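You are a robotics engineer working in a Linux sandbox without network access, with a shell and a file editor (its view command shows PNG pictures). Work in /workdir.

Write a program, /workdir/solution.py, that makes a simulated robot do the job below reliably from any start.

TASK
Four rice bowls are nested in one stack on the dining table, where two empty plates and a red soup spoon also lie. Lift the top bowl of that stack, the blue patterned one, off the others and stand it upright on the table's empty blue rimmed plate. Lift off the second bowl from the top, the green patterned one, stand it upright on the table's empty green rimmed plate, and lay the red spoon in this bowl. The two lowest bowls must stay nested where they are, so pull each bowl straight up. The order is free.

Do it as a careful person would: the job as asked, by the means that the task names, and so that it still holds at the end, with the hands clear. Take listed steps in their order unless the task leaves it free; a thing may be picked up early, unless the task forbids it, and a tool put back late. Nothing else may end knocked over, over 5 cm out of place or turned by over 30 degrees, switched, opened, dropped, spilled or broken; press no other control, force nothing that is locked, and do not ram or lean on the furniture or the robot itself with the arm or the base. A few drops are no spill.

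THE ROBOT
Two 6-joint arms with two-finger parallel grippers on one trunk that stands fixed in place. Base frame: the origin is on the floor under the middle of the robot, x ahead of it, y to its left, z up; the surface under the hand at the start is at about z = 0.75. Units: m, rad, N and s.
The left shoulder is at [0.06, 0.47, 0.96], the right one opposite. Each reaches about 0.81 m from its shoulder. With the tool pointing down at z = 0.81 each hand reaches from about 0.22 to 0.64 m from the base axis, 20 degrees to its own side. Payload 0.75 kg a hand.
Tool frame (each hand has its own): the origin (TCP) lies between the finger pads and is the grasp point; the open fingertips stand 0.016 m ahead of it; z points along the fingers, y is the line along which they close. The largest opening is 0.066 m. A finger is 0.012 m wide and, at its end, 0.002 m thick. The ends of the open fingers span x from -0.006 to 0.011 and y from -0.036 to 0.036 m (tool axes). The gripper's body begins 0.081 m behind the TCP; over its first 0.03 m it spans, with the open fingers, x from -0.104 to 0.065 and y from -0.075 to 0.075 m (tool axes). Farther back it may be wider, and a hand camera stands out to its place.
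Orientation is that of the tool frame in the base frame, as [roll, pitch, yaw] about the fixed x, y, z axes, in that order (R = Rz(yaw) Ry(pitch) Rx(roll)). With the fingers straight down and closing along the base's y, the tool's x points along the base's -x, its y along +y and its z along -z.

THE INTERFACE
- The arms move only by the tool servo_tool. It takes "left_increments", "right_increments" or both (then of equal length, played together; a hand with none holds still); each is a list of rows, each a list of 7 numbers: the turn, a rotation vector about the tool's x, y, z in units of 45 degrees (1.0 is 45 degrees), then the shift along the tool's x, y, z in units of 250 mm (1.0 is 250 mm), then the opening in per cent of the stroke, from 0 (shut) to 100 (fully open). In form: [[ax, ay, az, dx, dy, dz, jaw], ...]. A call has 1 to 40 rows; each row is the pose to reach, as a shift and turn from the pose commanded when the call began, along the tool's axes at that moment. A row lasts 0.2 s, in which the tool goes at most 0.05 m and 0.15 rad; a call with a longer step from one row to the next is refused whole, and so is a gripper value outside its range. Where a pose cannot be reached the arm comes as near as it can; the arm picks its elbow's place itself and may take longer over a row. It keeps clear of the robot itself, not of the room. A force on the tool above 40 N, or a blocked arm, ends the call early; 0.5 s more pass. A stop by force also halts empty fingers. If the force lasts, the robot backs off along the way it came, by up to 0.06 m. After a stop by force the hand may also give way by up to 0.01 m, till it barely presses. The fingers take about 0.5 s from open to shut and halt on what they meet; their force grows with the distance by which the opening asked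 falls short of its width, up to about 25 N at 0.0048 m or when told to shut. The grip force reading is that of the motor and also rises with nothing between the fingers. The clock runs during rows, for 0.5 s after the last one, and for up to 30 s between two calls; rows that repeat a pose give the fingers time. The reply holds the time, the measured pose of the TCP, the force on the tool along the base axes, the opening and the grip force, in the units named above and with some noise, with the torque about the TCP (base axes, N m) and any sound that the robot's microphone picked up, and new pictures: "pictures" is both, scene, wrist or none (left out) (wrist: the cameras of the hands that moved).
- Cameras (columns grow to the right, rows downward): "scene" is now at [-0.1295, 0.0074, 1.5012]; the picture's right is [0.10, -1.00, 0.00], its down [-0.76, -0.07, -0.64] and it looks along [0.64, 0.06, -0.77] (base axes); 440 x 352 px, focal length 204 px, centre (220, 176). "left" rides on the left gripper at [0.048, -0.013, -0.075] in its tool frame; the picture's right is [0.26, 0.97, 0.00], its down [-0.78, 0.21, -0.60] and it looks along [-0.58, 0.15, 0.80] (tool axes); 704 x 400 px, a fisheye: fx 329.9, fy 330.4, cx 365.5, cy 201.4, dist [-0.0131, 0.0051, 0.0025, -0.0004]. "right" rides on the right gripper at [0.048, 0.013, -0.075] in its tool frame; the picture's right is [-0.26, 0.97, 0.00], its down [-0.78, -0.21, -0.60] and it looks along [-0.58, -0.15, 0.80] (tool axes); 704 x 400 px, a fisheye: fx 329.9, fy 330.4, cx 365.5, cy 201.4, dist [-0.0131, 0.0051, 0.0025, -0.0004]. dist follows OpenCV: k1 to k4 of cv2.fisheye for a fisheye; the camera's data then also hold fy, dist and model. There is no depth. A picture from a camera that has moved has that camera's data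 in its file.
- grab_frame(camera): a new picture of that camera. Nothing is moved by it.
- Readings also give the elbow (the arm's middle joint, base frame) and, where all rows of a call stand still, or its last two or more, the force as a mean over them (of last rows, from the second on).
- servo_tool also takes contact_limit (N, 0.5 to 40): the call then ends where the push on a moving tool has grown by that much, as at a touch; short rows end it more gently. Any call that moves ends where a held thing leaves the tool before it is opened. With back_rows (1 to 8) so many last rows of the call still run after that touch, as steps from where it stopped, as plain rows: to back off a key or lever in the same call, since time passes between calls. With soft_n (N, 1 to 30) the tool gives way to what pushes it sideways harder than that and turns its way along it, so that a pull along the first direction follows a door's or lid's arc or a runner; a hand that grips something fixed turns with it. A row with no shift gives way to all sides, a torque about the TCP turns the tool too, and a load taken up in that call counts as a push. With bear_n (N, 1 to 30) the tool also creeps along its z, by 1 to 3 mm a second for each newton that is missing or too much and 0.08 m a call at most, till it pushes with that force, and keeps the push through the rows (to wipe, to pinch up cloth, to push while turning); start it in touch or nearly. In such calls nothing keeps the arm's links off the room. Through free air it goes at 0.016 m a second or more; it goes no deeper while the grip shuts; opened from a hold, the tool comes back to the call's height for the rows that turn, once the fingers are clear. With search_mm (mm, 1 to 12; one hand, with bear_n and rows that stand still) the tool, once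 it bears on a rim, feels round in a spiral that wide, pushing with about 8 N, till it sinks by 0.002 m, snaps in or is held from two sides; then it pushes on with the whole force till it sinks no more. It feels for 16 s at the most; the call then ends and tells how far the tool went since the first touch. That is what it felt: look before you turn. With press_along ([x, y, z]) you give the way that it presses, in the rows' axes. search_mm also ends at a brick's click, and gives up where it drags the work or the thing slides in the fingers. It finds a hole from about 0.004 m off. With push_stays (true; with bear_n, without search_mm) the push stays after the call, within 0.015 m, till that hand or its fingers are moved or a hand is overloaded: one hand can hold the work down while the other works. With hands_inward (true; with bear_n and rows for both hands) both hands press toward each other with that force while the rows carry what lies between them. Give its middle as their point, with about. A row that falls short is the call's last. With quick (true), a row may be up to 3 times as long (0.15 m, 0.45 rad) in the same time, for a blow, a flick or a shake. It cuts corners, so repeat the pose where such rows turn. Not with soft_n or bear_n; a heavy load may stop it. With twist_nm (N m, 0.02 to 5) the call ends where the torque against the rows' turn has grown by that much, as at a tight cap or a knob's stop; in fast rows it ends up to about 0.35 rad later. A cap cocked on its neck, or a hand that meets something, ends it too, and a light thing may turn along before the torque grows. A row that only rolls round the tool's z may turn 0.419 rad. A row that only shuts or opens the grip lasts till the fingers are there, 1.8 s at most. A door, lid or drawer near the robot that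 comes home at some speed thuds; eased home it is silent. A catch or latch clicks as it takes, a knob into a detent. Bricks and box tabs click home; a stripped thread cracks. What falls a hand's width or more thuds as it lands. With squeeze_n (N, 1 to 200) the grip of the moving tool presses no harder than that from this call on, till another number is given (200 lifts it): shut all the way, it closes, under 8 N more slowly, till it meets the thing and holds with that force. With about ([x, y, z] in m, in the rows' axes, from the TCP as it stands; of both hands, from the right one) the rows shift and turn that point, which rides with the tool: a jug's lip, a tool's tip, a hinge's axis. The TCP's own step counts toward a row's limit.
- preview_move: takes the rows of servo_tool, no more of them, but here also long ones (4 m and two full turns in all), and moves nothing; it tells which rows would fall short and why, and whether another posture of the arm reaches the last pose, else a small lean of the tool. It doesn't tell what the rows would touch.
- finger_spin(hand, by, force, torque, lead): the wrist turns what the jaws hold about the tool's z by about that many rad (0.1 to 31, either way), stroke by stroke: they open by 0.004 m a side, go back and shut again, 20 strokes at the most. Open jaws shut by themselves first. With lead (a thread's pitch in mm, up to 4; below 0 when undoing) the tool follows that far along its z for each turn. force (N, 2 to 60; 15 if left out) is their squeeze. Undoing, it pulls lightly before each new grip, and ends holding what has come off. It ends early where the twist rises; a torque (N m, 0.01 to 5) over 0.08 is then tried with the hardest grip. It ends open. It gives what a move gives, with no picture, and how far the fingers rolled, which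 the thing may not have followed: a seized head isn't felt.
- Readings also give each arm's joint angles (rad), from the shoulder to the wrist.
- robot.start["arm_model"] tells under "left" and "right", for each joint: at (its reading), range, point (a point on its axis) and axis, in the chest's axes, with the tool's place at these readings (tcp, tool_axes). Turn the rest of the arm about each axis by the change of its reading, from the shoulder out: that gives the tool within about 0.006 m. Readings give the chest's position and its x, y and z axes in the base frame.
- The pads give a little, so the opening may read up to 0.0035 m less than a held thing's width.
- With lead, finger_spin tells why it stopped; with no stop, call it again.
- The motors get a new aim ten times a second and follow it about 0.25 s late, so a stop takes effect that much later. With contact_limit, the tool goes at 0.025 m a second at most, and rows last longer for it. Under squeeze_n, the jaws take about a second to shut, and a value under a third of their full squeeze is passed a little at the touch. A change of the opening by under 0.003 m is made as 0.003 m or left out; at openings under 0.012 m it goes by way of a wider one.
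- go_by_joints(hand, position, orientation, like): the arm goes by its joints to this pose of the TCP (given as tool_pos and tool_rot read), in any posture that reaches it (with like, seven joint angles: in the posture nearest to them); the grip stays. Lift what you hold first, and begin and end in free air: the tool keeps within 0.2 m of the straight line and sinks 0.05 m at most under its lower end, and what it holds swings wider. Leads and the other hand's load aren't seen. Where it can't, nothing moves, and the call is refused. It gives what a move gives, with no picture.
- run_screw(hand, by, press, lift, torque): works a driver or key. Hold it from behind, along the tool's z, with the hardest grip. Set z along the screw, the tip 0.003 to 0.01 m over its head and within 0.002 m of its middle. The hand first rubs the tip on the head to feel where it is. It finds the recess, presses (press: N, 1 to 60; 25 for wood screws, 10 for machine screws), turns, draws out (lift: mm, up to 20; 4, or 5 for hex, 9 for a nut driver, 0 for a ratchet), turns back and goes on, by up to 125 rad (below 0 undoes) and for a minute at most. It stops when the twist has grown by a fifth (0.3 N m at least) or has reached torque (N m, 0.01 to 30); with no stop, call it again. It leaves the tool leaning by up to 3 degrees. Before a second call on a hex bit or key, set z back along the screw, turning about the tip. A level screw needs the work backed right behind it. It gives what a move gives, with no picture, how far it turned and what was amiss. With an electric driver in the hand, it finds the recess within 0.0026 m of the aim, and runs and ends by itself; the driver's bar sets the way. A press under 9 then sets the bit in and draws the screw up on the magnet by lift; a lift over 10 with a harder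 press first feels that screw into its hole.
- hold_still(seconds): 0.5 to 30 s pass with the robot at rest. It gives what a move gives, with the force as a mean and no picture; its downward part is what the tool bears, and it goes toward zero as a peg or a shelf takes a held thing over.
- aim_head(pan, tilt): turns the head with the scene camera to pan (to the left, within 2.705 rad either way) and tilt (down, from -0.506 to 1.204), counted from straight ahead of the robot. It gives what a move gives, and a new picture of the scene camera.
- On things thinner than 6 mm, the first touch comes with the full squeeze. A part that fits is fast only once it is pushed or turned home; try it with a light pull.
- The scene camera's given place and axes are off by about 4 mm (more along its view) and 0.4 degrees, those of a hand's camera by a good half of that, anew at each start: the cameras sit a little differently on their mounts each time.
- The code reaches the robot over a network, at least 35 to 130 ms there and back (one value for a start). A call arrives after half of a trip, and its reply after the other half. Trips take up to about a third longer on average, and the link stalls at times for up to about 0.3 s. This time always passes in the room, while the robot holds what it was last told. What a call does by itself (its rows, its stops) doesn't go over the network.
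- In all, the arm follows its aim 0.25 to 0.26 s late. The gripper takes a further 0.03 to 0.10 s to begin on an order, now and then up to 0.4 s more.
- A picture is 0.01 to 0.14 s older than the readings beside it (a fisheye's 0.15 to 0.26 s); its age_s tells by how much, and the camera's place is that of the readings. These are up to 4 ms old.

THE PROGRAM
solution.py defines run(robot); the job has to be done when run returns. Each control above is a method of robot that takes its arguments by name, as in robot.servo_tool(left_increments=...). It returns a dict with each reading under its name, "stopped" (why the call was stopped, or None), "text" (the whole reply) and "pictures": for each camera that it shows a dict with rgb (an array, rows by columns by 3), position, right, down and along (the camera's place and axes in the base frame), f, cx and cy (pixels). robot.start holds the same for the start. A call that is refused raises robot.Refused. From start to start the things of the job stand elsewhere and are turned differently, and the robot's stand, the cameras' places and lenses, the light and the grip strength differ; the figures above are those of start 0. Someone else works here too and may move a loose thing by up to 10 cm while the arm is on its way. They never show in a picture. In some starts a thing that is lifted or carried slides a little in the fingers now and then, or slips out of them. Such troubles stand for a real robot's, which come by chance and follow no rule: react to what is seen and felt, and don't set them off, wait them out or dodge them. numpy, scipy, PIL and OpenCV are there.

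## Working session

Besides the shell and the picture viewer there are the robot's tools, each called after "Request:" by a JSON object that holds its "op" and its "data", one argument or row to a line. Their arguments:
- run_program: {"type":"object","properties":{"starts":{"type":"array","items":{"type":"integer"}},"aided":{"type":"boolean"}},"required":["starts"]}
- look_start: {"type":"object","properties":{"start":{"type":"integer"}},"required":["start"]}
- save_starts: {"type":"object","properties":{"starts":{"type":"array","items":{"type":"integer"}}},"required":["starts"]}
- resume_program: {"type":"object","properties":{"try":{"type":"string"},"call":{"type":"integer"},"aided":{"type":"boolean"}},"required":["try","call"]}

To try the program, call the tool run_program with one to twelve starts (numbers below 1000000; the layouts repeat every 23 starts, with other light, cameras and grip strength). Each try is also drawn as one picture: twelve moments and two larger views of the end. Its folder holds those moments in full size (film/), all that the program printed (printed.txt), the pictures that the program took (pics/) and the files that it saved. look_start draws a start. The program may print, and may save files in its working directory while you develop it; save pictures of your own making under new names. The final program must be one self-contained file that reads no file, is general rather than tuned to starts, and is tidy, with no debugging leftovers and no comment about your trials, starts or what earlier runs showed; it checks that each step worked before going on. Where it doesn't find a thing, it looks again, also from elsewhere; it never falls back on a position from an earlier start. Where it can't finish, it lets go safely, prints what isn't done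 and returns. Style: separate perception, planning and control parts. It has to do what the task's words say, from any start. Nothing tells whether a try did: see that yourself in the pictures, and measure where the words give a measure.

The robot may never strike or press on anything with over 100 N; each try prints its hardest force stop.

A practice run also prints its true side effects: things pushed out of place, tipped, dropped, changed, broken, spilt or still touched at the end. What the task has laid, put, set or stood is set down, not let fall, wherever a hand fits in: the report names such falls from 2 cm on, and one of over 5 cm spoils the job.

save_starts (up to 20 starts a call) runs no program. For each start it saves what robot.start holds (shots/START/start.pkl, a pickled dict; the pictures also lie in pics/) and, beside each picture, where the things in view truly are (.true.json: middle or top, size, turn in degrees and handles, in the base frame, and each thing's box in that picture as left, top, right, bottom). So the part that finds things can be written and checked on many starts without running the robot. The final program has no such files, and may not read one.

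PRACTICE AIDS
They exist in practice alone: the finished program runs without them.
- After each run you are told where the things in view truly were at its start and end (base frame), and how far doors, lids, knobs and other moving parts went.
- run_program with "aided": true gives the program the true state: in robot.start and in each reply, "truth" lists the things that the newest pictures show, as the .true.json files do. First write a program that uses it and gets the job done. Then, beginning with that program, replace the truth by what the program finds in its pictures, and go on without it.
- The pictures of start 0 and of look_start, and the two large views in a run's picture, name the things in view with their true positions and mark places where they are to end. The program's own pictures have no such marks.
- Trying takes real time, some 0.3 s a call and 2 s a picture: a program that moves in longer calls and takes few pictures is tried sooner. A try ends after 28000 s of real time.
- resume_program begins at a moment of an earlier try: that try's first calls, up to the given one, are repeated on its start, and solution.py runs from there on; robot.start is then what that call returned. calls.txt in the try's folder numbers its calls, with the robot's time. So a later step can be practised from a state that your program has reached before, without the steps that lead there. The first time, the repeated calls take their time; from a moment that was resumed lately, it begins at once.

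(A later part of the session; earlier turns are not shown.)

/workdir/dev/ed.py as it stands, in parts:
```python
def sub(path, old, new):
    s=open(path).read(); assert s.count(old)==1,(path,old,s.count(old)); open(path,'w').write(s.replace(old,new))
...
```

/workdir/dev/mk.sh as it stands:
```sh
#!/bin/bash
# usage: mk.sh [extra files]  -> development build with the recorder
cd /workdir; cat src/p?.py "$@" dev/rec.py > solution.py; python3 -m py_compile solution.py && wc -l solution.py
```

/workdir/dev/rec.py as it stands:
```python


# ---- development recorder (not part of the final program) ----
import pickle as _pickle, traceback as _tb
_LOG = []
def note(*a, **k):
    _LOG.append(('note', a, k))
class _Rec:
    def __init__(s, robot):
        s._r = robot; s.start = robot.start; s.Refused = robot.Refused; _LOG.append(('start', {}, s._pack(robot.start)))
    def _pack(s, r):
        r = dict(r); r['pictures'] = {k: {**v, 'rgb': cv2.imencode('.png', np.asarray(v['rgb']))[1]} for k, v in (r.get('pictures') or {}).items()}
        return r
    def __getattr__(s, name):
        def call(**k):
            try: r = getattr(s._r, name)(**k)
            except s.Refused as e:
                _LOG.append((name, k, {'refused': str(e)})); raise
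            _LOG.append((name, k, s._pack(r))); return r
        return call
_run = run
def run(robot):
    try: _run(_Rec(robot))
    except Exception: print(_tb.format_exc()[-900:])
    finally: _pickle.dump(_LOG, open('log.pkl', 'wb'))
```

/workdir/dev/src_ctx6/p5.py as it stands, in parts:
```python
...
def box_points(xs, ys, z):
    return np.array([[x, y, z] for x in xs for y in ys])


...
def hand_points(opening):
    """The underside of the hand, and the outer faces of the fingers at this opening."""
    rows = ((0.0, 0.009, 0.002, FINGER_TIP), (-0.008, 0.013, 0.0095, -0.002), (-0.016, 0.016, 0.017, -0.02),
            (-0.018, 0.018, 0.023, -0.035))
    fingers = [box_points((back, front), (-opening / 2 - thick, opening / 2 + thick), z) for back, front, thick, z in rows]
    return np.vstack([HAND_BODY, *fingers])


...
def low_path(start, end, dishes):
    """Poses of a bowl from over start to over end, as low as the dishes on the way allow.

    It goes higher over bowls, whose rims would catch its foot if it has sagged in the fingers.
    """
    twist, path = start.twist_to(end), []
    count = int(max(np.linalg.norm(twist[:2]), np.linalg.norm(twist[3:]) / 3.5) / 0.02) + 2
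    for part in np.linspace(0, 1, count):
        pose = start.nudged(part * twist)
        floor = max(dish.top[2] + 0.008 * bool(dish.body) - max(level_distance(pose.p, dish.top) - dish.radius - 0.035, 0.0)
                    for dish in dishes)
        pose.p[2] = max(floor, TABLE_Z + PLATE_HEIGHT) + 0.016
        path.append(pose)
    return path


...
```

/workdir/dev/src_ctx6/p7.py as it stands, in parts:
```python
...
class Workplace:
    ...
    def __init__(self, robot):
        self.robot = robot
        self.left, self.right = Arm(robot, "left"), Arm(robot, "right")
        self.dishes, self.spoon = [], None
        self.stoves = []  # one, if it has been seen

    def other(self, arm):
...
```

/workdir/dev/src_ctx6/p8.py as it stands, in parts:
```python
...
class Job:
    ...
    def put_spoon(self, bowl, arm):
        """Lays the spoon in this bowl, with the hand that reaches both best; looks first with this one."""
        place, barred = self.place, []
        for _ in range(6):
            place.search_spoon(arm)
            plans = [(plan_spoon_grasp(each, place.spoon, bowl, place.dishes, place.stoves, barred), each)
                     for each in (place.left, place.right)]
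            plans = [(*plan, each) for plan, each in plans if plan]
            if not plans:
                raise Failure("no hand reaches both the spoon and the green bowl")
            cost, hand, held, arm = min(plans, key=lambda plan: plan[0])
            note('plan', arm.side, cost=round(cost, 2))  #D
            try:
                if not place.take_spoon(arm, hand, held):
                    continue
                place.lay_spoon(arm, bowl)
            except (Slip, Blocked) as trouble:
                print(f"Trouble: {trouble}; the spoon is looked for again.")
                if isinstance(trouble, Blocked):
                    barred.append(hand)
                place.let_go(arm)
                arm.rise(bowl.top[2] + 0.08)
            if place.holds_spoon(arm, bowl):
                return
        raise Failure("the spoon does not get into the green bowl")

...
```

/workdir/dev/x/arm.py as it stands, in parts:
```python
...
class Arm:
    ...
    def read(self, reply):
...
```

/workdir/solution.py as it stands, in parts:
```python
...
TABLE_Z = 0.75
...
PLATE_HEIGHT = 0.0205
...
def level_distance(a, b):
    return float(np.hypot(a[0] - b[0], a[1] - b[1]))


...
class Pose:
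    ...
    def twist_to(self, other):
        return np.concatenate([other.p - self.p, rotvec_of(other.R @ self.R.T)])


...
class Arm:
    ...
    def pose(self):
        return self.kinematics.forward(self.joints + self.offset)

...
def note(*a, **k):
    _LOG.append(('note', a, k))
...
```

```bash
cd /workdir && python3 - <<'EOF'
exec(open('dev/ed.py').read())
sub('src/p5.py','''    fingers = [box_points((back, front), (-opening / 2 - thick, opening / 2 + thick), z) for back, front, thick, z in rows]
''','''    fingers = [box_points((back, front), (-opening / 2 - thick, opening / 2 + thick), z)
               for back, front, thick, z in rows]
''')
sub('src/p5.py','''    twist, path = start.twist_to(end), []
    count''','''    def floor(dish, point):
        beside = max(level_distance(point, dish.top) - dish.radius - 0.035, 0.0)
        return dish.top[2] + (0.008 if dish.body else 0.0) - beside

    twist, path = start.twist_to(end), []
    count''')
sub('src/p5.py','''        floor = max(dish.top[2] + 0.008 * bool(dish.body) - max(level_distance(pose.p, dish.top) - dish.radius - 0.035, 0.0)
                    for dish in dishes)
        pose.p[2] = max(floor, TABLE_Z + PLATE_HEIGHT) + 0.016
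''','''        pose.p[2] = max(TABLE_Z + PLATE_HEIGHT, *(floor(dish, pose.p) for dish in dishes)) + 0.016
''')
sub('src/p7.py','''        self.dishes, self.spoon = [], None
        self.stoves = []  # one, if it has been seen
''','''        self.dishes, self.stoves, self.spoon = [], [], None
''')
sub('src/p8.py','''            cost, hand, held, arm = min(plans, key=lambda plan: plan[0])
            note('plan', arm.side, cost=round(cost, 2))  #D
''','''            _, hand, held, arm = min(plans, key=lambda plan: plan[0])
            note('plan', arm.side, cost=round(_, 2))  #D
''')
EOF
cat > dev/final.sh <<'EOF'
#!/bin/bash
# clean build
cd /workdir; cat src/p?.py | grep -v '#D$' > solution.py; python3 -m py_compile solution.py && wc -l solution.py
awk 'length>120{print FILENAME": "FNR": "length}' solution.py
python3 dev/lint.py solution.py
EOF
cat > dev/lint.py <<'EOF'
import ast,sys,builtins,collections
src=open(sys.argv[1]).read(); t=ast.parse(src)
loads=collections.Counter(n.id for n in ast.walk(t) if isinstance(n,ast.Name) and isinstance(n.ctx,ast.Load))
attrs=collections.Counter(n.attr for n in ast.walk(t) if isinstance(n,ast.Attribute) and isinstance(n.ctx,ast.Load))
top=set()
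for n in t.body:
    if isinstance(n,(ast.FunctionDef,ast.ClassDef)): names=[n.name]
    elif isinstance(n,ast.Assign): names=[x.id for tg in n.targets for x in ast.walk(tg) if isinstance(x,ast.Name)]
    elif isinstance(n,(ast.Import,ast.ImportFrom)): names=[(a.asname or a.name) for a in n.names]
    else: names=[]
    for x in names:
        top.add(x)
        if not loads[x] and x!='run': print('unused top',x)
    if isinstance(n,ast.ClassDef):
        for m in n.body:
            nm=[m.name] if isinstance(m,ast.FunctionDef) else [x.id for tg in m.targets for x in ast.walk(tg) if isinstance(x,ast.Name)] if isinstance(m,ast.Assign) else []
            for x in nm:
                if not attrs[x] and not x.startswith('__'): print('unused member',n.name,x)
for n in ast.walk(t):
    if isinstance(n,ast.Attribute) and isinstance(n.ctx,ast.Store) and not attrs[n.attr]: print('unread attr',n.attr,n.lineno)
def funcs(b):
    for n in b:
        if isinstance(n,ast.FunctionDef): yield n
        elif isinstance(n,ast.ClassDef): yield from funcs(n.body)
for f in funcs(t.body):
    st={x.id for x in ast.walk(f) if isinstance(x,ast.Name) and isinstance(x.ctx,ast.Store)}|{a.arg for x in ast.walk(f) if isinstance(x,ast.arguments) for a in x.args+x.kwonlyargs+([x.vararg] if x.vararg else [])}|{x.name for x in ast.walk(f) if isinstance(x,(ast.FunctionDef,ast.ExceptHandler)) and x is not f and x.name}
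    ld={x.id for x in ast.walk(f) if isinstance(x,ast.Name) and isinstance(x.ctx,ast.Load)}
    for x in st-ld-{'_','self','cls'}: print('unused local',f.name,x)
    for x in ld-st-top-set(dir(builtins)): print('undefined',f.name,x)
EOF
chmod +x dev/final.sh; dev/final.sh; cd dev; cat b9.py | head -50
```

```text
1822 solution.py
from common import *
import time,sys
exec("".join(open(f"/workdir/src/p{i}.py").read() for i in range(7)))
st=load(0)
class Rb: start=st
A={s:Arm(Rb,s) for s in('left','right')}
def lying(x,y,yaw): return Spoon(Pose([x,y,TABLE_Z],turn(yaw*UP)))
def scene(s,dx=0):
    T=truth(s); sp=T['melamine soup spoon']; c=T['blue flower rice bowl']['centre']; spoon=lying(*sp['centre'][:2],np.radians(sp['yaw']))
    stack=Dish.bowls(c,2); stack.handled_at=PINCH_BEARING+.15; gp=Dish.plate(T['green rimmed side plate']['centre']); bp=Dish.plate(T['blue rimmed side plate']['centre'])
    return spoon,c,stack,[stack,gp,bp,Dish.bowls(bp.top,2,.7555)],[Stove(Pose([c[0]+.2+dx,c[1]-.03,TABLE_Z]))]
def best(spoon,stack,D,S):
    P=[(plan_spoon_grasp(A[side],spoon,stack,D,S,[]),side) for side in A]; P=[(*p,s) for p,s in P if p]
    return min(P,key=lambda p:p[0]) if P else None
def tell(spoon,stack,D,S):
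    t=time.time(); b=best(spoon,stack,D,S)
    if not b: return 'NONE %.1fs'%(time.time()-t)
    cost,h,held,side=b; K=A[side].kinematics; P=h.to_outer(hand_points(.032))
    askew=np.degrees(bearing((h@held.pose).R[:,0])-bearing(spoon.pose.R[:,0])+np.pi)%360-180
    return '%s c%.2f lean%.0f roll%.0f askew%.0f gap%.0f stove%.0f reach%.0f %.1fs'%(side[0],cost,np.degrees(np.arccos(-h.R[2,2])),np.degrees(np.arcsin(h.R[2,1])),askew,1e3*clearance(P,D),1e3*clearance(P,S),1e3*np.linalg.norm(h.to_outer(K.wrist)-K.shoulder),time.time()-t)
if __name__=='__main__':
  for s in range(23):
    spoon,c,stack,D,S=scene(s); S2=scene(s,-.01)[4]
    print(s,tell(spoon,stack,D,S),'|',tell(spoon,stack,D,S2))
```

```bash
cd /workdir/dev && OMP_NUM_THREADS=1 python3 b9.py; cd ..; dev/mk.sh
```

```text
0 l c0.42 lean17 roll8 askew0 gap34 stove13 reach560 2.0s | l c0.88 lean17 roll15 askew0 gap31 stove11 reach552 1.6s
1 l c2.25 lean23 roll17 askew14 gap7 stove36 reach577 1.6s | l c2.25 lean23 roll17 askew14 gap7 stove26 reach577 1.6s
2 l c0.42 lean29 roll2 askew14 gap25 stove24 reach556 2.4s | l c0.42 lean29 roll2 askew14 gap25 stove15 reach556 1.3s
3 l c0.23 lean6 roll2 askew-14 gap45 stove17 reach558 2.1s | l c0.34 lean23 roll3 askew14 gap36 stove14 reach499 1.5s
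4 l c0.12 lean17 roll3 askew0 gap30 stove18 reach549 1.9s | l c0.23 lean23 roll3 askew0 gap27 stove14 reach530 1.8s
5 r c1.25 lean34 roll-0 askew0 gap7 stove12 reach576 0.4s | r c1.25 lean34 roll-0 askew0 gap7 stove12 reach576 0.3s
6 l c0.04 lean6 roll1 askew0 gap21 stove17 reach534 2.3s | l c0.08 lean11 roll3 askew0 gap19 stove16 reach514 2.5s
7 r c0.69 lean29 roll-11 askew0 gap20 stove16 reach570 1.5s | r c0.96 lean34 roll-5 askew-14 gap16 stove11 reach554 0.8s
8 l c0.38 lean23 roll2 askew14 gap26 stove17 reach560 2.7s | l c0.40 lean17 roll6 askew14 gap28 stove19 reach563 2.1s
9 l c1.68 lean29 roll0 askew29 gap10 stove7 reach570 0.4s | r c2.20 lean40 roll8 askew-14 gap2 stove16 reach573 0.5s
10 l c0.13 lean6 roll0 askew0 gap22 stove36 reach520 3.1s | l c0.13 lean6 roll0 askew0 gap22 stove35 reach520 3.0s
11 l c0.31 lean11 roll4 askew14 gap34 stove16 reach562 1.6s | l c0.65 lean11 roll9 askew14 gap26 stove10 reach556 0.9s
12 l c0.10 lean17 roll0 askew0 gap45 stove15 reach548 1.9s | l c0.10 lean17 roll0 askew0 gap45 stove15 reach548 2.0s
13 l c0.80 lean29 roll11 askew14 gap27 stove17 reach565 1.6s | l c0.80 lean29 roll11 askew14 gap27 stove17 reach565 1.0s
14 l c2.06 lean29 roll4 askew29 gap8 stove8 reach577 1.5s | l c3.42 lean34 roll5 askew29 gap1 stove5 reach559 1.2s
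15 l c0.33 lean23 roll-1 askew-14 gap36 stove33 reach560 3.6s | l c0.33 lean23 roll-1 askew-14 gap36 stove25 reach560 3.5s
16 l c0.20 lean17 roll4 askew0 gap27 stove27 reach563 2.6s | l c0.20 lean17 roll4 askew0 gap27 stove17 reach563 2.2s
17 l c0.90 lean23 roll4 askew0 gap12 stove10 reach577 0.3s | r c1.12 lean29 roll-10 askew-29 gap22 stove13 reach550 0.3s
18 r c0.11 lean11 roll-3 askew0 gap20 stove17 reach558 0.5s | r c0.23 lean11 roll-5 askew0 gap20 stove13 reach554 0.5s
19 r c1.25 lean29 roll-5 askew14 gap7 stove20 reach578 1.6s | r c1.47 lean29 roll-5 askew14 gap7 stove10 reach578 1.3s
20 l c1.36 lean34 roll15 askew14 gap12 stove11 reach505 0.6s | l c2.45 lean34 roll15 askew29 gap18 stove4 reach501 0.4s
21 l c0.57 lean17 roll10 askew14 gap33 stove16 reach556 2.2s | l c1.04 lean23 roll14 askew14 gap30 stove11 reach537 1.6s
22 r c0.66 lean17 roll-4 askew0 gap14 stove14 reach562 1.3s | r c1.12 lean17 roll-14 askew-14 gap22 stove13 reach547 0.8s
1875 solution.py
```

Request:
{"op": "run_program", "data": {
  "starts": [45,41,46,47,51,55,60,66]
}}

```text
start 45: the program ran to its end; ended at 204 s after 138 calls; force stops 0; side effects: none; picture: runs/035_start45/film.png
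truly, at the start (base frame, m): blue flower rice bowl middle [0.37, -0.04, 0.81], turned 90.0 degrees; blue rimmed side plate middle [0.365, -0.205, 0.761], turned 90.0 degrees; green flower rice bowl middle [0.37, -0.04, 0.789], turned 90.0 degrees; green rimmed side plate middle [0.377, 0.135, 0.761], turned -175.0 degrees; melamine soup spoon middle [0.503, -0.059, 0.763], turned -12.0 degrees; red blessing rice bowl middle [0.37, -0.04, 0.8], turned 90.0 degrees; brown blessing rice bowl middle [0.37, -0.04, 0.779], turned 90.0 degrees; red lacquer chopstick middle [0.42, 0.246, 0.753], turned -180.0 degrees; red lacquer chopstick middle [0.42, 0.26, 0.753], turned -180.0 degrees; china soup spoon middle [0.378, -0.31, 0.763], turned -180.0 degrees; cassette stove knob middle [0.559, -0.19, 0.79], turned to 0.0 degrees (shut 0.0, open 160.0); gas can lock lever middle [0.557, -0.132, 0.803], slid to 0.0 (shut 0.0, open 0.025); green sauce dish middle [0.5, -0.34, 0.76], turned 90.0 degrees; stove gas cartridge middle [0.705, -0.192, 0.855], turned -90.0 degrees; clay hot pot middle [0.7, -0.03, 0.89], turned 180.0 degrees; tofu block middle [0.66, -0.35, 0.769]
truly, at the end (base frame, m): blue flower rice bowl middle [0.364, -0.207, 0.784], turned 90.0 degrees; blue rimmed side plate middle [0.365, -0.205, 0.761], turned 90.0 degrees; green flower rice bowl middle [0.378, 0.133, 0.784], turned 89.0 degrees; green rimmed side plate middle [0.377, 0.135, 0.761], turned -175.0 degrees; melamine soup spoon middle [0.404, 0.134, 0.795], turned -3.0 degrees; red blessing rice bowl middle [0.365, -0.044, 0.789], turned 90.0 degrees; brown blessing rice bowl middle [0.365, -0.044, 0.779], turned 90.0 degrees; china soup spoon middle [0.378, -0.31, 0.763], turned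 -180.0 degrees; red lacquer chopstick middle [0.42, 0.26, 0.753], turned -180.0 degrees; red lacquer chopstick middle [0.42, 0.246, 0.753], turned -180.0 degrees; china soup spoon middle [0.378, 0.49, 0.763], turned -180.0 degrees; green sauce dish middle [0.5, -0.34, 0.76], turned 90.0 degrees; bamboo chopstick middle [0.42, -0.54, 0.753], turned -180.0 degrees; bamboo chopstick middle [0.42, -0.554, 0.753], turned -180.0 degrees; brown sauce dish middle [0.5, 0.46, 0.76], turned 90.0 degrees; cassette stove knob middle [0.559, -0.19, 0.79], turned to 0.0 degrees (shut 0.0, open 160.0)
truly, parts that move: cassette stove knob turns from 0 (shut) to 160 (open) degrees: 0 at the start, 0 to 0 on the way, 0 at the end; gas can lock lever slides from 0 (shut) to 25 (open) mm: 0 at the start, 0 to 0 on the way, 0 at the end
Note: from the top the bowls are blue, red, green, brown; the red one is lifted aside and then nested in the lowest one.

start 41: the program ran to its end; ended at 153 s after 99 calls; force stops 1, the hardest at 40 N; side effects: guest bowl green tipped; guest bowl brown tipped; guest bowl red was to be left alone; picture: runs/035_start41/film.png
truly, at the start (base frame, m): blue flower rice bowl middle [0.37, 0.01, 0.81], turned 90.0 degrees; blue rimmed side plate middle [0.365, -0.155, 0.761], turned 90.0 degrees; green flower rice bowl middle [0.37, 0.01, 0.789], turned 90.0 degrees; green rimmed side plate middle [0.361, 0.183, 0.761], turned -99.0 degrees; melamine soup spoon middle [0.489, -0.058, 0.763], turned -95.0 degrees; red blessing rice bowl middle [0.37, 0.01, 0.8], turned 90.0 degrees; brown blessing rice bowl middle [0.37, 0.01, 0.779], turned 90.0 degrees; red lacquer chopstick middle [0.42, 0.296, 0.753], turned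 -180.0 degrees; china soup spoon middle [0.378, -0.26, 0.763], turned -180.0 degrees; red lacquer chopstick middle [0.42, 0.31, 0.753], turned -180.0 degrees; gas can lock lever middle [0.557, -0.082, 0.803], slid to 0.0 (shut 0.0, open 0.025); cassette stove knob middle [0.559, -0.14, 0.79], turned to 0.0 degrees (shut 0.0, open 160.0); green sauce dish middle [0.5, -0.29, 0.76], turned 90.0 degrees; clay hot pot middle [0.7, 0.02, 0.89], turned 180.0 degrees; stove gas cartridge middle [0.705, -0.142, 0.855], turned -90.0 degrees
truly, at the end (base frame, m): blue flower rice bowl middle [0.37, -0.149, 0.784], turned 90.0 degrees; blue rimmed side plate middle [0.365, -0.155, 0.761], turned 90.0 degrees; green flower rice bowl middle [0.41, -0.008, 0.792], turned 88.0 degrees; green rimmed side plate middle [0.361, 0.183, 0.761], turned -99.0 degrees; melamine soup spoon middle [0.492, -0.052, 0.764], turned -83.0 degrees; red blessing rice bowl middle [0.37, -0.149, 0.794], turned 90.0 degrees; brown blessing rice bowl middle [0.401, -0.005, 0.786], turned 88.0 degrees; red lacquer chopstick middle [0.42, 0.31, 0.753], turned -180.0 degrees; red lacquer chopstick middle [0.42, 0.296, 0.753], turned -180.0 degrees; china soup spoon middle [0.378, -0.26, 0.763], turned -180.0 degrees; bamboo chopstick middle [0.42, -0.49, 0.753], turned -180.0 degrees; bamboo chopstick middle [0.42, -0.504, 0.753], turned -180.0 degrees; green sauce dish middle [0.5, -0.29, 0.76], turned 90.0 degrees; china soup spoon middle [0.378, 0.54, 0.763], turned -180.0 degrees; brown sauce dish middle [0.5, 0.51, 0.76], turned 90.0 degrees; soy sauce cap middle [0.65, -0.52, 0.905], turned 110.0 degrees
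truly, parts that move: gas can lock lever slides from 0 (shut) to 25 (open) mm: 0 at the start, 0 to 0 on the way, 0 at the end; cassette stove knob turns from 0 (shut) to 160 (open) degrees: 0 at the start, 0 to 0 on the way, 0 at the end
Note: from the top the bowls are blue, red, green, brown; the red one is lifted aside and then nested in the lowest one.
Trouble: the right arm was stopped: stopped in row 6 (right hand): the force on the tool passed its limit at 40 N (the readings are from after the stop); the commanded pose is now the measured one; the spoon is looked for again.
Spoon: a dish is no longer to be seen.
Stopped: a dish is no longer to be seen.
Not done: the bowl that was lifted aside nested in the stack again.
Not done: the green bowl upright on the green rimmed plate.
Not done: the red spoon in the green bowl.

start 46: the program ran to its end; ended at 203 s after 136 calls; force stops 0; side effects: none; picture: runs/035_start46/film.png
truly, at the start (base frame, m): blue flower rice bowl middle [0.42, 0.01, 0.81], turned 90.0 degrees; blue rimmed side plate middle [0.415, -0.155, 0.761], turned 90.0 degrees; green flower rice bowl middle [0.42, 0.01, 0.789], turned 90.0 degrees; green rimmed side plate middle [0.415, 0.18, 0.761], turned 90.0 degrees; melamine soup spoon middle [0.571, 0.139, 0.763], turned -90.0 degrees; red blessing rice bowl middle [0.42, 0.01, 0.8], turned 90.0 degrees; brown blessing rice bowl middle [0.42, 0.01, 0.779], turned 90.0 degrees; china soup spoon middle [0.428, -0.26, 0.763], turned -180.0 degrees; red lacquer chopstick middle [0.47, 0.296, 0.753], turned -180.0 degrees; red lacquer chopstick middle [0.47, 0.31, 0.753], turned -180.0 degrees; gas can lock lever middle [0.607, -0.082, 0.803], slid to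 0.0 (shut 0.0, open 0.025); cassette stove knob middle [0.609, -0.14, 0.79], turned to 0.0 degrees (shut 0.0, open 160.0)
truly, at the end (base frame, m): blue flower rice bowl middle [0.41, -0.164, 0.784], turned 90.0 degrees; blue rimmed side plate middle [0.415, -0.155, 0.761], turned 90.0 degrees; green flower rice bowl middle [0.415, 0.176, 0.784], turned 89.0 degrees; green rimmed side plate middle [0.415, 0.18, 0.761], turned 90.0 degrees; melamine soup spoon middle [0.414, 0.15, 0.795], turned -93.0 degrees; red blessing rice bowl middle [0.416, 0.007, 0.789], turned 90.0 degrees; brown blessing rice bowl middle [0.416, 0.007, 0.779], turned 90.0 degrees; china soup spoon middle [0.428, -0.26, 0.763], turned -180.0 degrees; red lacquer chopstick middle [0.47, 0.31, 0.753], turned -180.0 degrees; red lacquer chopstick middle [0.47, 0.296, 0.753], turned -180.0 degrees; bamboo chopstick middle [0.47, -0.49, 0.753], turned -180.0 degrees; bamboo chopstick middle [0.47, -0.504, 0.753], turned -180.0 degrees; china soup spoon middle [0.428, 0.54, 0.763], turned -180.0 degrees; green sauce dish middle [0.55, -0.29, 0.76], turned 90.0 degrees; brown sauce dish middle [0.55, 0.51, 0.76], turned 90.0 degrees; cassette stove knob middle [0.609, -0.14, 0.79], turned to 0.0 degrees (shut 0.0, open 160.0)
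truly, parts that move: gas can lock lever slides from 0 (shut) to 25 (open) mm: 0 at the start, 0 to 0 on the way, 0 at the end; cassette stove knob turns from 0 (shut) to 160 (open) degrees: 0 at the start, 0 to 0 on the way, 0 at the end
Note: from the top the bowls are blue, red, green, brown; the red one is lifted aside and then nested in the lowest one.

start 47: the program ran to its end; ended at 212 s after 150 calls; force stops 0; side effects: none; picture: runs/035_start47/film.png
truly, at the start (base frame, m): blue flower rice bowl middle [0.47, 0.06, 0.81], turned 90.0 degrees; blue rimmed side plate middle [0.465, -0.105, 0.761], turned 90.0 degrees; green flower rice bowl middle [0.47, 0.06, 0.789], turned 90.0 degrees; green rimmed side plate middle [0.441, 0.248, 0.761], turned 89.0 degrees; melamine soup spoon middle [0.594, 0.074, 0.763], turned 174.0 degrees; red blessing rice bowl middle [0.47, 0.06, 0.8], turned 90.0 degrees; brown blessing rice bowl middle [0.47, 0.06, 0.779], turned 90.0 degrees; red lacquer chopstick middle [0.52, 0.346, 0.753], turned -180.0 degrees; red lacquer chopstick middle [0.52, 0.36, 0.753], turned -180.0 degrees; china soup spoon middle [0.478, -0.21, 0.763], turned -180.0 degrees; china soup spoon middle [0.478, 0.59, 0.763], turned -180.0 degrees; brown sauce dish middle [0.6, 0.56, 0.76], turned 90.0 degrees
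truly, at the end (base frame, m): blue flower rice bowl middle [0.465, -0.107, 0.784], turned 90.0 degrees; blue rimmed side plate middle [0.465, -0.105, 0.761], turned 90.0 degrees; green flower rice bowl middle [0.44, 0.249, 0.784], turned 89.0 degrees; green rimmed side plate middle [0.441, 0.248, 0.761], turned 89.0 degrees; melamine soup spoon middle [0.413, 0.25, 0.795], turned -178.0 degrees; red blessing rice bowl middle [0.47, 0.06, 0.789], turned 87.0 degrees; brown blessing rice bowl middle [0.47, 0.06, 0.779], turned 87.0 degrees; red lacquer chopstick middle [0.52, 0.346, 0.753], turned -180.0 degrees; red lacquer chopstick middle [0.52, 0.36, 0.753], turned -180.0 degrees; bamboo chopstick middle [0.52, -0.44, 0.753], turned -180.0 degrees; bamboo chopstick middle [0.52, -0.454, 0.753], turned -180.0 degrees; china soup spoon middle [0.478, -0.21, 0.763], turned -180.0 degrees; china soup spoon middle [0.478, 0.59, 0.763], turned -180.0 degrees; green sauce dish middle [0.6, -0.24, 0.76], turned 90.0 degrees
truly, parts that move: gas can lock lever slides from 0 (shut) to 25 (open) mm: 0 at the start, 0 to 0 on the way, 0 at the end; cassette stove knob turns from 0 (shut) to 160 (open) degrees: 0 at the start, 0 to 0 on the way, 0 at the end
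Note: from the top the bowls are blue, red, green, brown; the red one is lifted aside and then nested in the lowest one.

start 51: the program ran to its end; ended at 189 s after 138 calls; force stops 0; side effects: none; picture: runs/035_start51/film.png
truly, at the start (base frame, m): blue flower rice bowl middle [0.42, 0.01, 0.81], turned 90.0 degrees; blue rimmed side plate middle [0.415, -0.155, 0.761], turned 90.0 degrees; green flower rice bowl middle [0.42, 0.01, 0.789], turned 90.0 degrees; green rimmed side plate middle [0.447, 0.182, 0.761], turned 83.0 degrees; melamine soup spoon middle [0.535, 0.012, 0.763], turned -106.0 degrees; red blessing rice bowl middle [0.42, 0.01, 0.8], turned 90.0 degrees; brown blessing rice bowl middle [0.42, 0.01, 0.779], turned 90.0 degrees; red lacquer chopstick middle [0.47, 0.296, 0.753], turned -180.0 degrees; red lacquer chopstick middle [0.47, 0.31, 0.753], turned -180.0 degrees; china soup spoon middle [0.428, -0.26, 0.763], turned -180.0 degrees; gas can lock lever middle [0.607, -0.082, 0.803], slid to 0.0 (shut 0.0, open 0.025); cassette stove knob middle [0.609, -0.14, 0.79], turned to 0.0 degrees (shut 0.0, open 160.0); clay hot pot middle [0.75, 0.02, 0.89], turned 180.0 degrees; china soup spoon middle [0.428, 0.54, 0.763], turned -180.0 degrees; brown sauce dish middle [0.55, 0.51, 0.76], turned 90.0 degrees; green sauce dish middle [0.55, -0.29, 0.76], turned 90.0 degrees
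truly, at the end (base frame, m): blue flower rice bowl middle [0.415, -0.162, 0.784], turned 89.0 degrees; blue rimmed side plate middle [0.415, -0.155, 0.761], turned 90.0 degrees; green flower rice bowl middle [0.448, 0.185, 0.784], turned 89.0 degrees; green rimmed side plate middle [0.447, 0.182, 0.761], turned 83.0 degrees; melamine soup spoon middle [0.448, 0.159, 0.795], turned -93.0 degrees; red blessing rice bowl middle [0.42, 0.013, 0.789], turned 89.0 degrees; brown blessing rice bowl middle [0.42, 0.013, 0.779], turned 89.0 degrees; china soup spoon middle [0.428, -0.26, 0.763], turned -180.0 degrees; red lacquer chopstick middle [0.47, 0.31, 0.753], turned -180.0 degrees; red lacquer chopstick middle [0.47, 0.296, 0.753], turned -180.0 degrees; bamboo chopstick middle [0.47, -0.49, 0.753], turned -180.0 degrees; bamboo chopstick middle [0.47, -0.504, 0.753], turned -180.0 degrees; china soup spoon middle [0.428, 0.54, 0.763], turned -180.0 degrees; green sauce dish middle [0.55, -0.29, 0.76], turned 90.0 degrees; brown sauce dish middle [0.55, 0.51, 0.76], turned 90.0 degrees; cassette stove knob middle [0.609, -0.14, 0.79], turned to 0.0 degrees (shut 0.0, open 160.0)
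truly, parts that move: gas can lock lever slides from 0 (shut) to 25 (open) mm: 0 at the start, 0 to 0 on the way, 0 at the end; cassette stove knob turns from 0 (shut) to 160 (open) degrees: 0 at the start, 0 to 0 on the way, 0 at the end
Note: from the top the bowls are blue, red, green, brown; the red one is lifted aside and then nested in the lowest one.

start 55: the program ran to its end; ended at 427 s after 250 calls; force stops 0; side effects: guest bowl red tipped; picture: runs/035_start55/film.png
truly, at the start (base frame, m): blue flower rice bowl middle [0.42, 0.06, 0.81], turned 89.0 degrees; blue rimmed side plate middle [0.415, -0.105, 0.761], turned 90.0 degrees; green flower rice bowl middle [0.42, 0.06, 0.789], turned 90.0 degrees; green rimmed side plate middle [0.415, 0.23, 0.761], turned 90.0 degrees; melamine soup spoon middle [0.534, 0.048, 0.763], turned -114.0 degrees; red blessing rice bowl middle [0.42, 0.06, 0.8], turned 90.0 degrees; brown blessing rice bowl middle [0.42, 0.06, 0.779], turned 90.0 degrees; china soup spoon middle [0.428, -0.21, 0.763], turned -180.0 degrees; red lacquer chopstick middle [0.47, 0.346, 0.753], turned -180.0 degrees; red lacquer chopstick middle [0.47, 0.36, 0.753], turned -180.0 degrees; gas can lock lever middle [0.607, -0.032, 0.803], slid to 0.0 (shut 0.0, open 0.025); cassette stove knob middle [0.609, -0.09, 0.79], turned to 0.0 degrees (shut 0.0, open 160.0); green sauce dish middle [0.55, -0.24, 0.76], turned 90.0 degrees
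truly, at the end (base frame, m): blue flower rice bowl middle [0.41, -0.132, 0.784], turned 89.0 degrees; blue rimmed side plate middle [0.415, -0.106, 0.761], turned 90.0 degrees; green flower rice bowl middle [0.413, 0.232, 0.784], turned 91.0 degrees; green rimmed side plate middle [0.415, 0.23, 0.761], turned 90.0 degrees; melamine soup spoon middle [0.412, 0.206, 0.795], turned -90.0 degrees; red blessing rice bowl middle [0.504, -0.044, 0.786], turned 148.0 degrees; brown blessing rice bowl middle [0.41, 0.071, 0.779], turned 98.0 degrees; red lacquer chopstick middle [0.47, 0.346, 0.753], turned -180.0 degrees; red lacquer chopstick middle [0.47, 0.36, 0.753], turned -180.0 degrees; bamboo chopstick middle [0.47, -0.44, 0.753], turned -180.0 degrees; bamboo chopstick middle [0.47, -0.454, 0.753], turned -180.0 degrees; china soup spoon middle [0.428, -0.21, 0.763], turned -180.0 degrees; green sauce dish middle [0.55, -0.24, 0.76], turned 90.0 degrees; china soup spoon middle [0.428, 0.59, 0.763], turned -180.0 degrees; brown sauce dish middle [0.55, 0.56, 0.76], turned 90.0 degrees; soy sauce cap middle [0.7, -0.47, 0.905], turned 110.0 degrees
truly, parts that move: gas can lock lever slides from 0 (shut) to 25 (open) mm: 0 at the start, 0 to 0 on the way, 0 at the end; cassette stove knob turns from 0 (shut) to 160 (open) degrees: 0 at the start, 0 to 0 on the way, 0 at the end
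Note: from the top the bowls are blue, red, green, brown; the red one is lifted aside and then nested in the lowest one.
Trouble: the right hand lost its hold; the bowl is looked for and taken again.
Trouble: the right hand lost its hold; the bowl is looked for and taken again.
Trouble: the right hand lost its hold; the bowl is looked for and taken again.
Stopped: the bowl that slipped is not found or not got hold of.
Not done: the bowl that was lifted aside nested in the stack again.

start 60: the program ran to its end; ended at 212 s after 148 calls; force stops 0; side effects: none; picture: runs/035_start60/film.png
truly, at the start (base frame, m): blue flower rice bowl middle [0.42, 0.06, 0.81], turned 90.0 degrees; blue rimmed side plate middle [0.415, -0.105, 0.761], turned 90.0 degrees; green flower rice bowl middle [0.42, 0.06, 0.789], turned 90.0 degrees; green rimmed side plate middle [0.472, 0.223, 0.761], turned -97.0 degrees; melamine soup spoon middle [0.566, 0.021, 0.763], turned 102.0 degrees; red blessing rice bowl middle [0.42, 0.06, 0.8], turned 90.0 degrees; brown blessing rice bowl middle [0.42, 0.06, 0.779], turned 90.0 degrees; red lacquer chopstick middle [0.47, 0.346, 0.753], turned -180.0 degrees; red lacquer chopstick middle [0.47, 0.36, 0.753], turned -180.0 degrees; china soup spoon middle [0.428, -0.21, 0.763], turned -180.0 degrees; gas can lock lever middle [0.607, -0.032, 0.803], slid to 0.0 (shut 0.0, open 0.025); cassette stove knob middle [0.609, -0.09, 0.79], turned to 0.0 degrees (shut 0.0, open 160.0); green sauce dish middle [0.55, -0.24, 0.76], turned 90.0 degrees; clay hot pot middle [0.75, 0.07, 0.89], turned -180.0 degrees; cassette stove middle [0.75, 0.03, 0.802], turned -90.0 degrees
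truly, at the end (base frame, m): blue flower rice bowl middle [0.41, -0.107, 0.784], turned 90.0 degrees; blue rimmed side plate middle [0.415, -0.105, 0.761], turned 90.0 degrees; green flower rice bowl middle [0.473, 0.224, 0.784], turned 89.0 degrees; green rimmed side plate middle [0.472, 0.223, 0.761], turned -97.0 degrees; melamine soup spoon middle [0.492, 0.242, 0.795], turned 43.0 degrees; red blessing rice bowl middle [0.416, 0.058, 0.789], turned 90.0 degrees; brown blessing rice bowl middle [0.416, 0.058, 0.779], turned 90.0 degrees; red lacquer chopstick middle [0.47, 0.346, 0.753], turned -180.0 degrees; red lacquer chopstick middle [0.47, 0.36, 0.753], turned -180.0 degrees; bamboo chopstick middle [0.47, -0.44, 0.753], turned -180.0 degrees; bamboo chopstick middle [0.47, -0.454, 0.753], turned -180.0 degrees; china soup spoon middle [0.428, -0.21, 0.763], turned -180.0 degrees; green sauce dish middle [0.55, -0.24, 0.76], turned 90.0 degrees; china soup spoon middle [0.428, 0.59, 0.763], turned -180.0 degrees; brown sauce dish middle [0.55, 0.56, 0.76], turned 90.0 degrees; soy sauce cap middle [0.7, -0.47, 0.905], turned 110.0 degrees
truly, parts that move: gas can lock lever slides from 0 (shut) to 25 (open) mm: 0 at the start, 0 to 0 on the way, 0 at the end; cassette stove knob turns from 0 (shut) to 160 (open) degrees: 0 at the start, 0 to 0 on the way, 0 at the end
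Note: from the top the bowls are blue, red, green, brown; the red one is lifted aside and then nested in the lowest one.

start 66: the program ran to its end; ended at 264 s after 176 calls; force stops 0; side effects: none; picture: runs/035_start66/film.png
truly, at the start (base frame, m): blue flower rice bowl middle [0.37, 0.01, 0.81], turned 90.0 degrees; blue rimmed side plate middle [0.365, -0.155, 0.761], turned 90.0 degrees; green flower rice bowl middle [0.37, 0.01, 0.789], turned 90.0 degrees; green rimmed side plate middle [0.417, 0.167, 0.761], turned -90.0 degrees; melamine soup spoon middle [0.535, 0.074, 0.763], turned 89.0 degrees; red blessing rice bowl middle [0.37, 0.01, 0.8], turned 90.0 degrees; brown blessing rice bowl middle [0.37, 0.01, 0.779], turned 90.0 degrees; china soup spoon middle [0.378, -0.26, 0.763], turned -180.0 degrees; gas can lock lever middle [0.557, -0.082, 0.803], slid to 0.0 (shut 0.0, open 0.025); cassette stove knob middle [0.559, -0.14, 0.79], turned to 0.0 degrees (shut 0.0, open 160.0); green sauce dish middle [0.5, -0.29, 0.76], turned 90.0 degrees; red lacquer chopstick middle [0.42, 0.296, 0.753], turned -180.0 degrees; red lacquer chopstick middle [0.42, 0.31, 0.753], turned -180.0 degrees; stove gas cartridge middle [0.705, -0.142, 0.855], turned -90.0 degrees; clay hot pot middle [0.7, 0.02, 0.89], turned 180.0 degrees; cassette stove middle [0.7, -0.02, 0.802], turned -90.0 degrees
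truly, at the end (base frame, m): blue flower rice bowl middle [0.365, -0.162, 0.784], turned 90.0 degrees; blue rimmed side plate middle [0.365, -0.155, 0.761], turned 90.0 degrees; green flower rice bowl middle [0.415, 0.167, 0.784], turned 89.0 degrees; green rimmed side plate middle [0.417, 0.167, 0.761], turned -90.0 degrees; melamine soup spoon middle [0.433, 0.185, 0.795], turned 45.0 degrees; red blessing rice bowl middle [0.366, 0.008, 0.789], turned 90.0 degrees; brown blessing rice bowl middle [0.366, 0.008, 0.779], turned 90.0 degrees; china soup spoon middle [0.378, -0.26, 0.763], turned -180.0 degrees; red lacquer chopstick middle [0.42, 0.31, 0.753], turned -180.0 degrees; red lacquer chopstick middle [0.42, 0.296, 0.753], turned -180.0 degrees; bamboo chopstick middle [0.42, -0.49, 0.753], turned -180.0 degrees; bamboo chopstick middle [0.42, -0.504, 0.753], turned -180.0 degrees; green sauce dish middle [0.5, -0.29, 0.76], turned 90.0 degrees; china soup spoon middle [0.378, 0.54, 0.763], turned -180.0 degrees; brown sauce dish middle [0.5, 0.51, 0.76], turned 90.0 degrees; soy sauce cap middle [0.65, -0.52, 0.905], turned 110.0 degrees
truly, parts that move: gas can lock lever slides from 0 (shut) to 25 (open) mm: 0 at the start, 0 to 0 on the way, 0 at the end; cassette stove knob turns from 0 (shut) to 160 (open) degrees: 0 at the start, 0 to 0 on the way, 0 at the end
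Note: from the top the bowls are blue, red, green, brown; the red one is lifted aside and then nested in the lowest one.
Trouble: the right hand lost its hold; the bowl is looked for and taken again.
```

```bash
cd /workdir/dev && cat show.py pic.py r10.py && OMP_NUM_THREADS=1 python3 show.py 035_41 | tail -75 | cut -c1-260
```

```text
from common import *
import sys
def show(run,lo=0,hi=9999,only=None):
    L=rlog(run)
    for i,(n,k,r) in enumerate(L):
        if not lo<=i<=hi: continue
        if n=='note' and (not only or k[0] in only):
            if k[0]=='look': s=f"d {r['d'][:3]*1e3} {np.degrees(r['d'][3:])} {r['sup']} {'' if r['ok'] else 'LOST'}"
            elif k[0]=='held': s=f"d {r['d'][:3]*1e3} {np.degrees(r['d'][3:])} {r['sup']} tilt {np.degrees(r['tilt']):.1f}"
            else: s=' '.join(f'{a} {np.round(np.array(b)*1e3,1) if a in ("err","opening","p") else b}' for a,b in r.items() if a not in('shot','top'))
            print(i,*k,' '.join(s.split()))
        elif n!='note' and r.get('stopped'): print(i,n,'t %.1f'%r['time'],'STOP',r['stopped'])
if __name__=='__main__': show(sys.argv[1],*map(int,sys.argv[2:4]))
from common import *
import sys
src(0,1,2,3)
def frame(L,i):
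    """picture at or before log index i, with the fitted dishes of the following look note"""
    j=i
    while L[j][0]=='note' or not L[j][2].get('pictures'): j-=1
    pic=list(L[j][2]['pictures'].values())[0]; im=pic['rgb'].copy()
    if L[i][0]=='note' and 'dishes' in L[i][2]:
        r=L[i][2]; shot=Shot(pic,Pose(*r['shot']))
        for p,R,rims in r['dishes']:
            for q in shot.project(Pose(p,R).to_outer(circle(*rims[-1],40))): cv2.circle(im,tuple(int(v) for v in np.clip(np.round(q*8),-9e4,9e4)),10,(255,0,255),-1,cv2.LINE_AA,3)
    return im
if __name__=='__main__':
    ims=[];lab=[]
    for a in sys.argv[3:]:
        run,idx=a.split(':'); L=rlog(run)
        for i in idx.split(','): ims.append(frame(L,int(i))); lab.append(run+':'+i)
    sheet(ims,int(sys.argv[1]),scale=float(sys.argv[2]),labels=lab)
from common import *
import sys
np.set_printoptions(precision=3)
def track(run,names,tol=0.003):
    L=rlog(run); last={}; lastnote=None
    for i,(n,k,r) in enumerate(L):
        if n=='note':
            if k[0] not in('look','survey','rims'): lastnote=(i,k[0])
            continue
        for t in (r.get('truth') or []):
            if any(t['name'].startswith(x) for x in names):
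                cur=(np.array(t['centre']),t['yaw'],t['tilt']); l=last.get(t['name'])
                if l is None or np.linalg.norm(cur[0]-l[0])>tol or abs(cur[2]-l[2])>3:
                    print(run,i,t['name'][:12],*cur,'after',lastnote); last[t['name']]=cur
if __name__=='__main__': track(sys.argv[1],sys.argv[2].split(','))
4 stove sup (71, 88) p [558.8 -7.6 750. ]
7 look left d [-8.4 2.9 4.4] [-1. 1.7 -0.5] [(72, 72), (40, 42), (140, 141)]
8 plate green 
13 look right d [-6.2 11.3 5.4] [ 0.7 -0.6 -0.6] [(76, 76), (143, 143), (28, 33)]
14 plate blue 
17 look right d [2. 2.2 0.3] [ 0.1 -0.2 -0.1] [(107, 108), (78, 78), (35, 38)]
20 bands ['blue', 'red', 'green', 'brown'] 
24 look right d [ 2.7 -0.8 -2.4] [-0. -0.1 -0.4] [(106, 114), (88, 96), (30, 32)]
27 look right d [-1.4 0.3 0.4] [-0.2 -0.3 0.1] [(94, 94), (102, 105), (29, 29)]
30 look right d [-0.1 -0.1 0.1] [-0. -0.1 0. ] [(87, 87), (96, 102), (25, 25)]
33 look right d [-0.1 -0.1 0. ] [-0. -0.1 0. ] [(81, 82), (93, 100), (22, 22)]
35 pinch err [-0.4 -0.2 -1. ]
38 shut err [ 0.1 -0. -1.2] opening 2.9
40 carry yaw 0
43 look right d [-1.1 -0.9 1.2] [-0. -0.1 0.2] [(51, 51), (27, 29), (0, 0)]
46 set err [4.7 4.8 6. ]
53 look right d [-3.9 3.4 -1.3] [0.7 0.3 0.1] [(75, 75), (82, 86), (23, 38), (90, 90)]
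54 rests sup (90, 90) err [ 4.8 4.8 41.7]
57 look right d [ 5.2 -1.4 -1.7] [-0.5 -0.3 -0.1] [(106, 108), (82, 84), (25, 25), (3, 3)]
60 look right d [-0.6 0.9 0.4] [-0.1 0. -0.1] [(90, 92), (95, 96), (35, 36), (12, 37)]
63 look right d [-0.3 -0.1 0.3] [-0.1 -0.1 -0. ] [(85, 85), (73, 79), (31, 31), (23, 26)]
66 look right d [-0.2 -0.2 -0.1] [-0.1 -0.1 0. ] [(76, 77), (70, 75), (27, 27), (30, 30)]
68 pinch err [-0.9 -0.1 0.4]
71 shut err [-0.2 1. 0.5] opening 2.6
73 carry yaw 0
76 look right d [-0.7 -0.1 0.8] [ 0.1 0.1 -0.1] [(7, 7), (39, 39), (0, 0), (0, 0)]
79 set err [1.8 0.6 4.8]
86 look right d [-2.6 3.8 -1.6] [0.7 0.2 0.8] [(63, 63), (84, 85), (35, 56), (98, 100)]
87 rests sup (98, 100) err [0. 0. 0.]
89 look right d [ 0.2 0.1 -0.3] [ 0. -0.1 0.2] [(63, 63), (83, 85), (26, 56), (98, 100)]
90 spoon q [('S', 95, 96), ('O', 55, 96)] kind S p [483.3 -46.5 750. ] yaw -93 err [0. 0. 0.]
91 plan right cost 0.17
94 look right d [ 2.6 -2.7 -0.7] [ 0.2 0.4 -0. ] [(9, 35), (11, 12), (47, 51), (16, 17)]
95 spoon q [('S', 89, 89), ('O', 85, 87)] kind S p [481.9 -45.1 750. ] yaw -93 err [0. 0.1 0.3]
98 look right d [0. 0. 0.] [0. 0. 0.] [(1, 18), (17, 18), (0, 0), (11, 11)]
99 spoon q [('S', 88, 89), ('O', 73, 91)] kind S p [481.7 -45.7 750. ] yaw -93 err [-0.6 0.1 -1.1]
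102 look right d [0. 0. 0.] [0. 0. 0.] [(0, 0), (14, 16), (0, 0), (0, 0)]
103 spoon q [('S', 71, 71), ('O', 54, 72)] kind S p [481.5 -45.1 750. ] yaw -93 err [-0.1 0.3 1.2]
106 spoon at err [ 0.4 1.2 -0.2]
109 spoon shut err [-0.2 0.5 0.7] opening 10.7
114 look right d [-1.5 1.6 -1.2] [-0.1 0.1 1. ] [(75, 75), (56, 56), (28, 30), (0, 0)]
117 look right d [-0. -0.3 0.4] [-0. 0.1 -0. ] [(70, 71), (49, 50), (29, 46), (0, 0)]
119 servo_tool t 115.5 STOP stopped in row 6 (right hand): the force on the tool passed its limit at 40 N (the readings are from after the stop); the commanded pose is now the measured one
128 look right d [ 0. -1.5 1. ] [ 0.9 -0.3 -0.6] [(18, 151), (41, 41), (71, 96), (75, 75)]
129 search 
132 look right d [-2.3 0.5 -0.1] [-0. -0.1 0.2] [(19, 154), (41, 41), (67, 97), (68, 68)]
139 look left d [ 1.1 2.6 -2.5] [0. 0. 0.4] [(2, 108), (34, 34), (61, 63), (27, 30)]
140 search 
143 look left d [ 0.6 0. -0.8] [-0.1 -0.1 -0.1] [(14, 124), (36, 36), (81, 81), (22, 22)]
```

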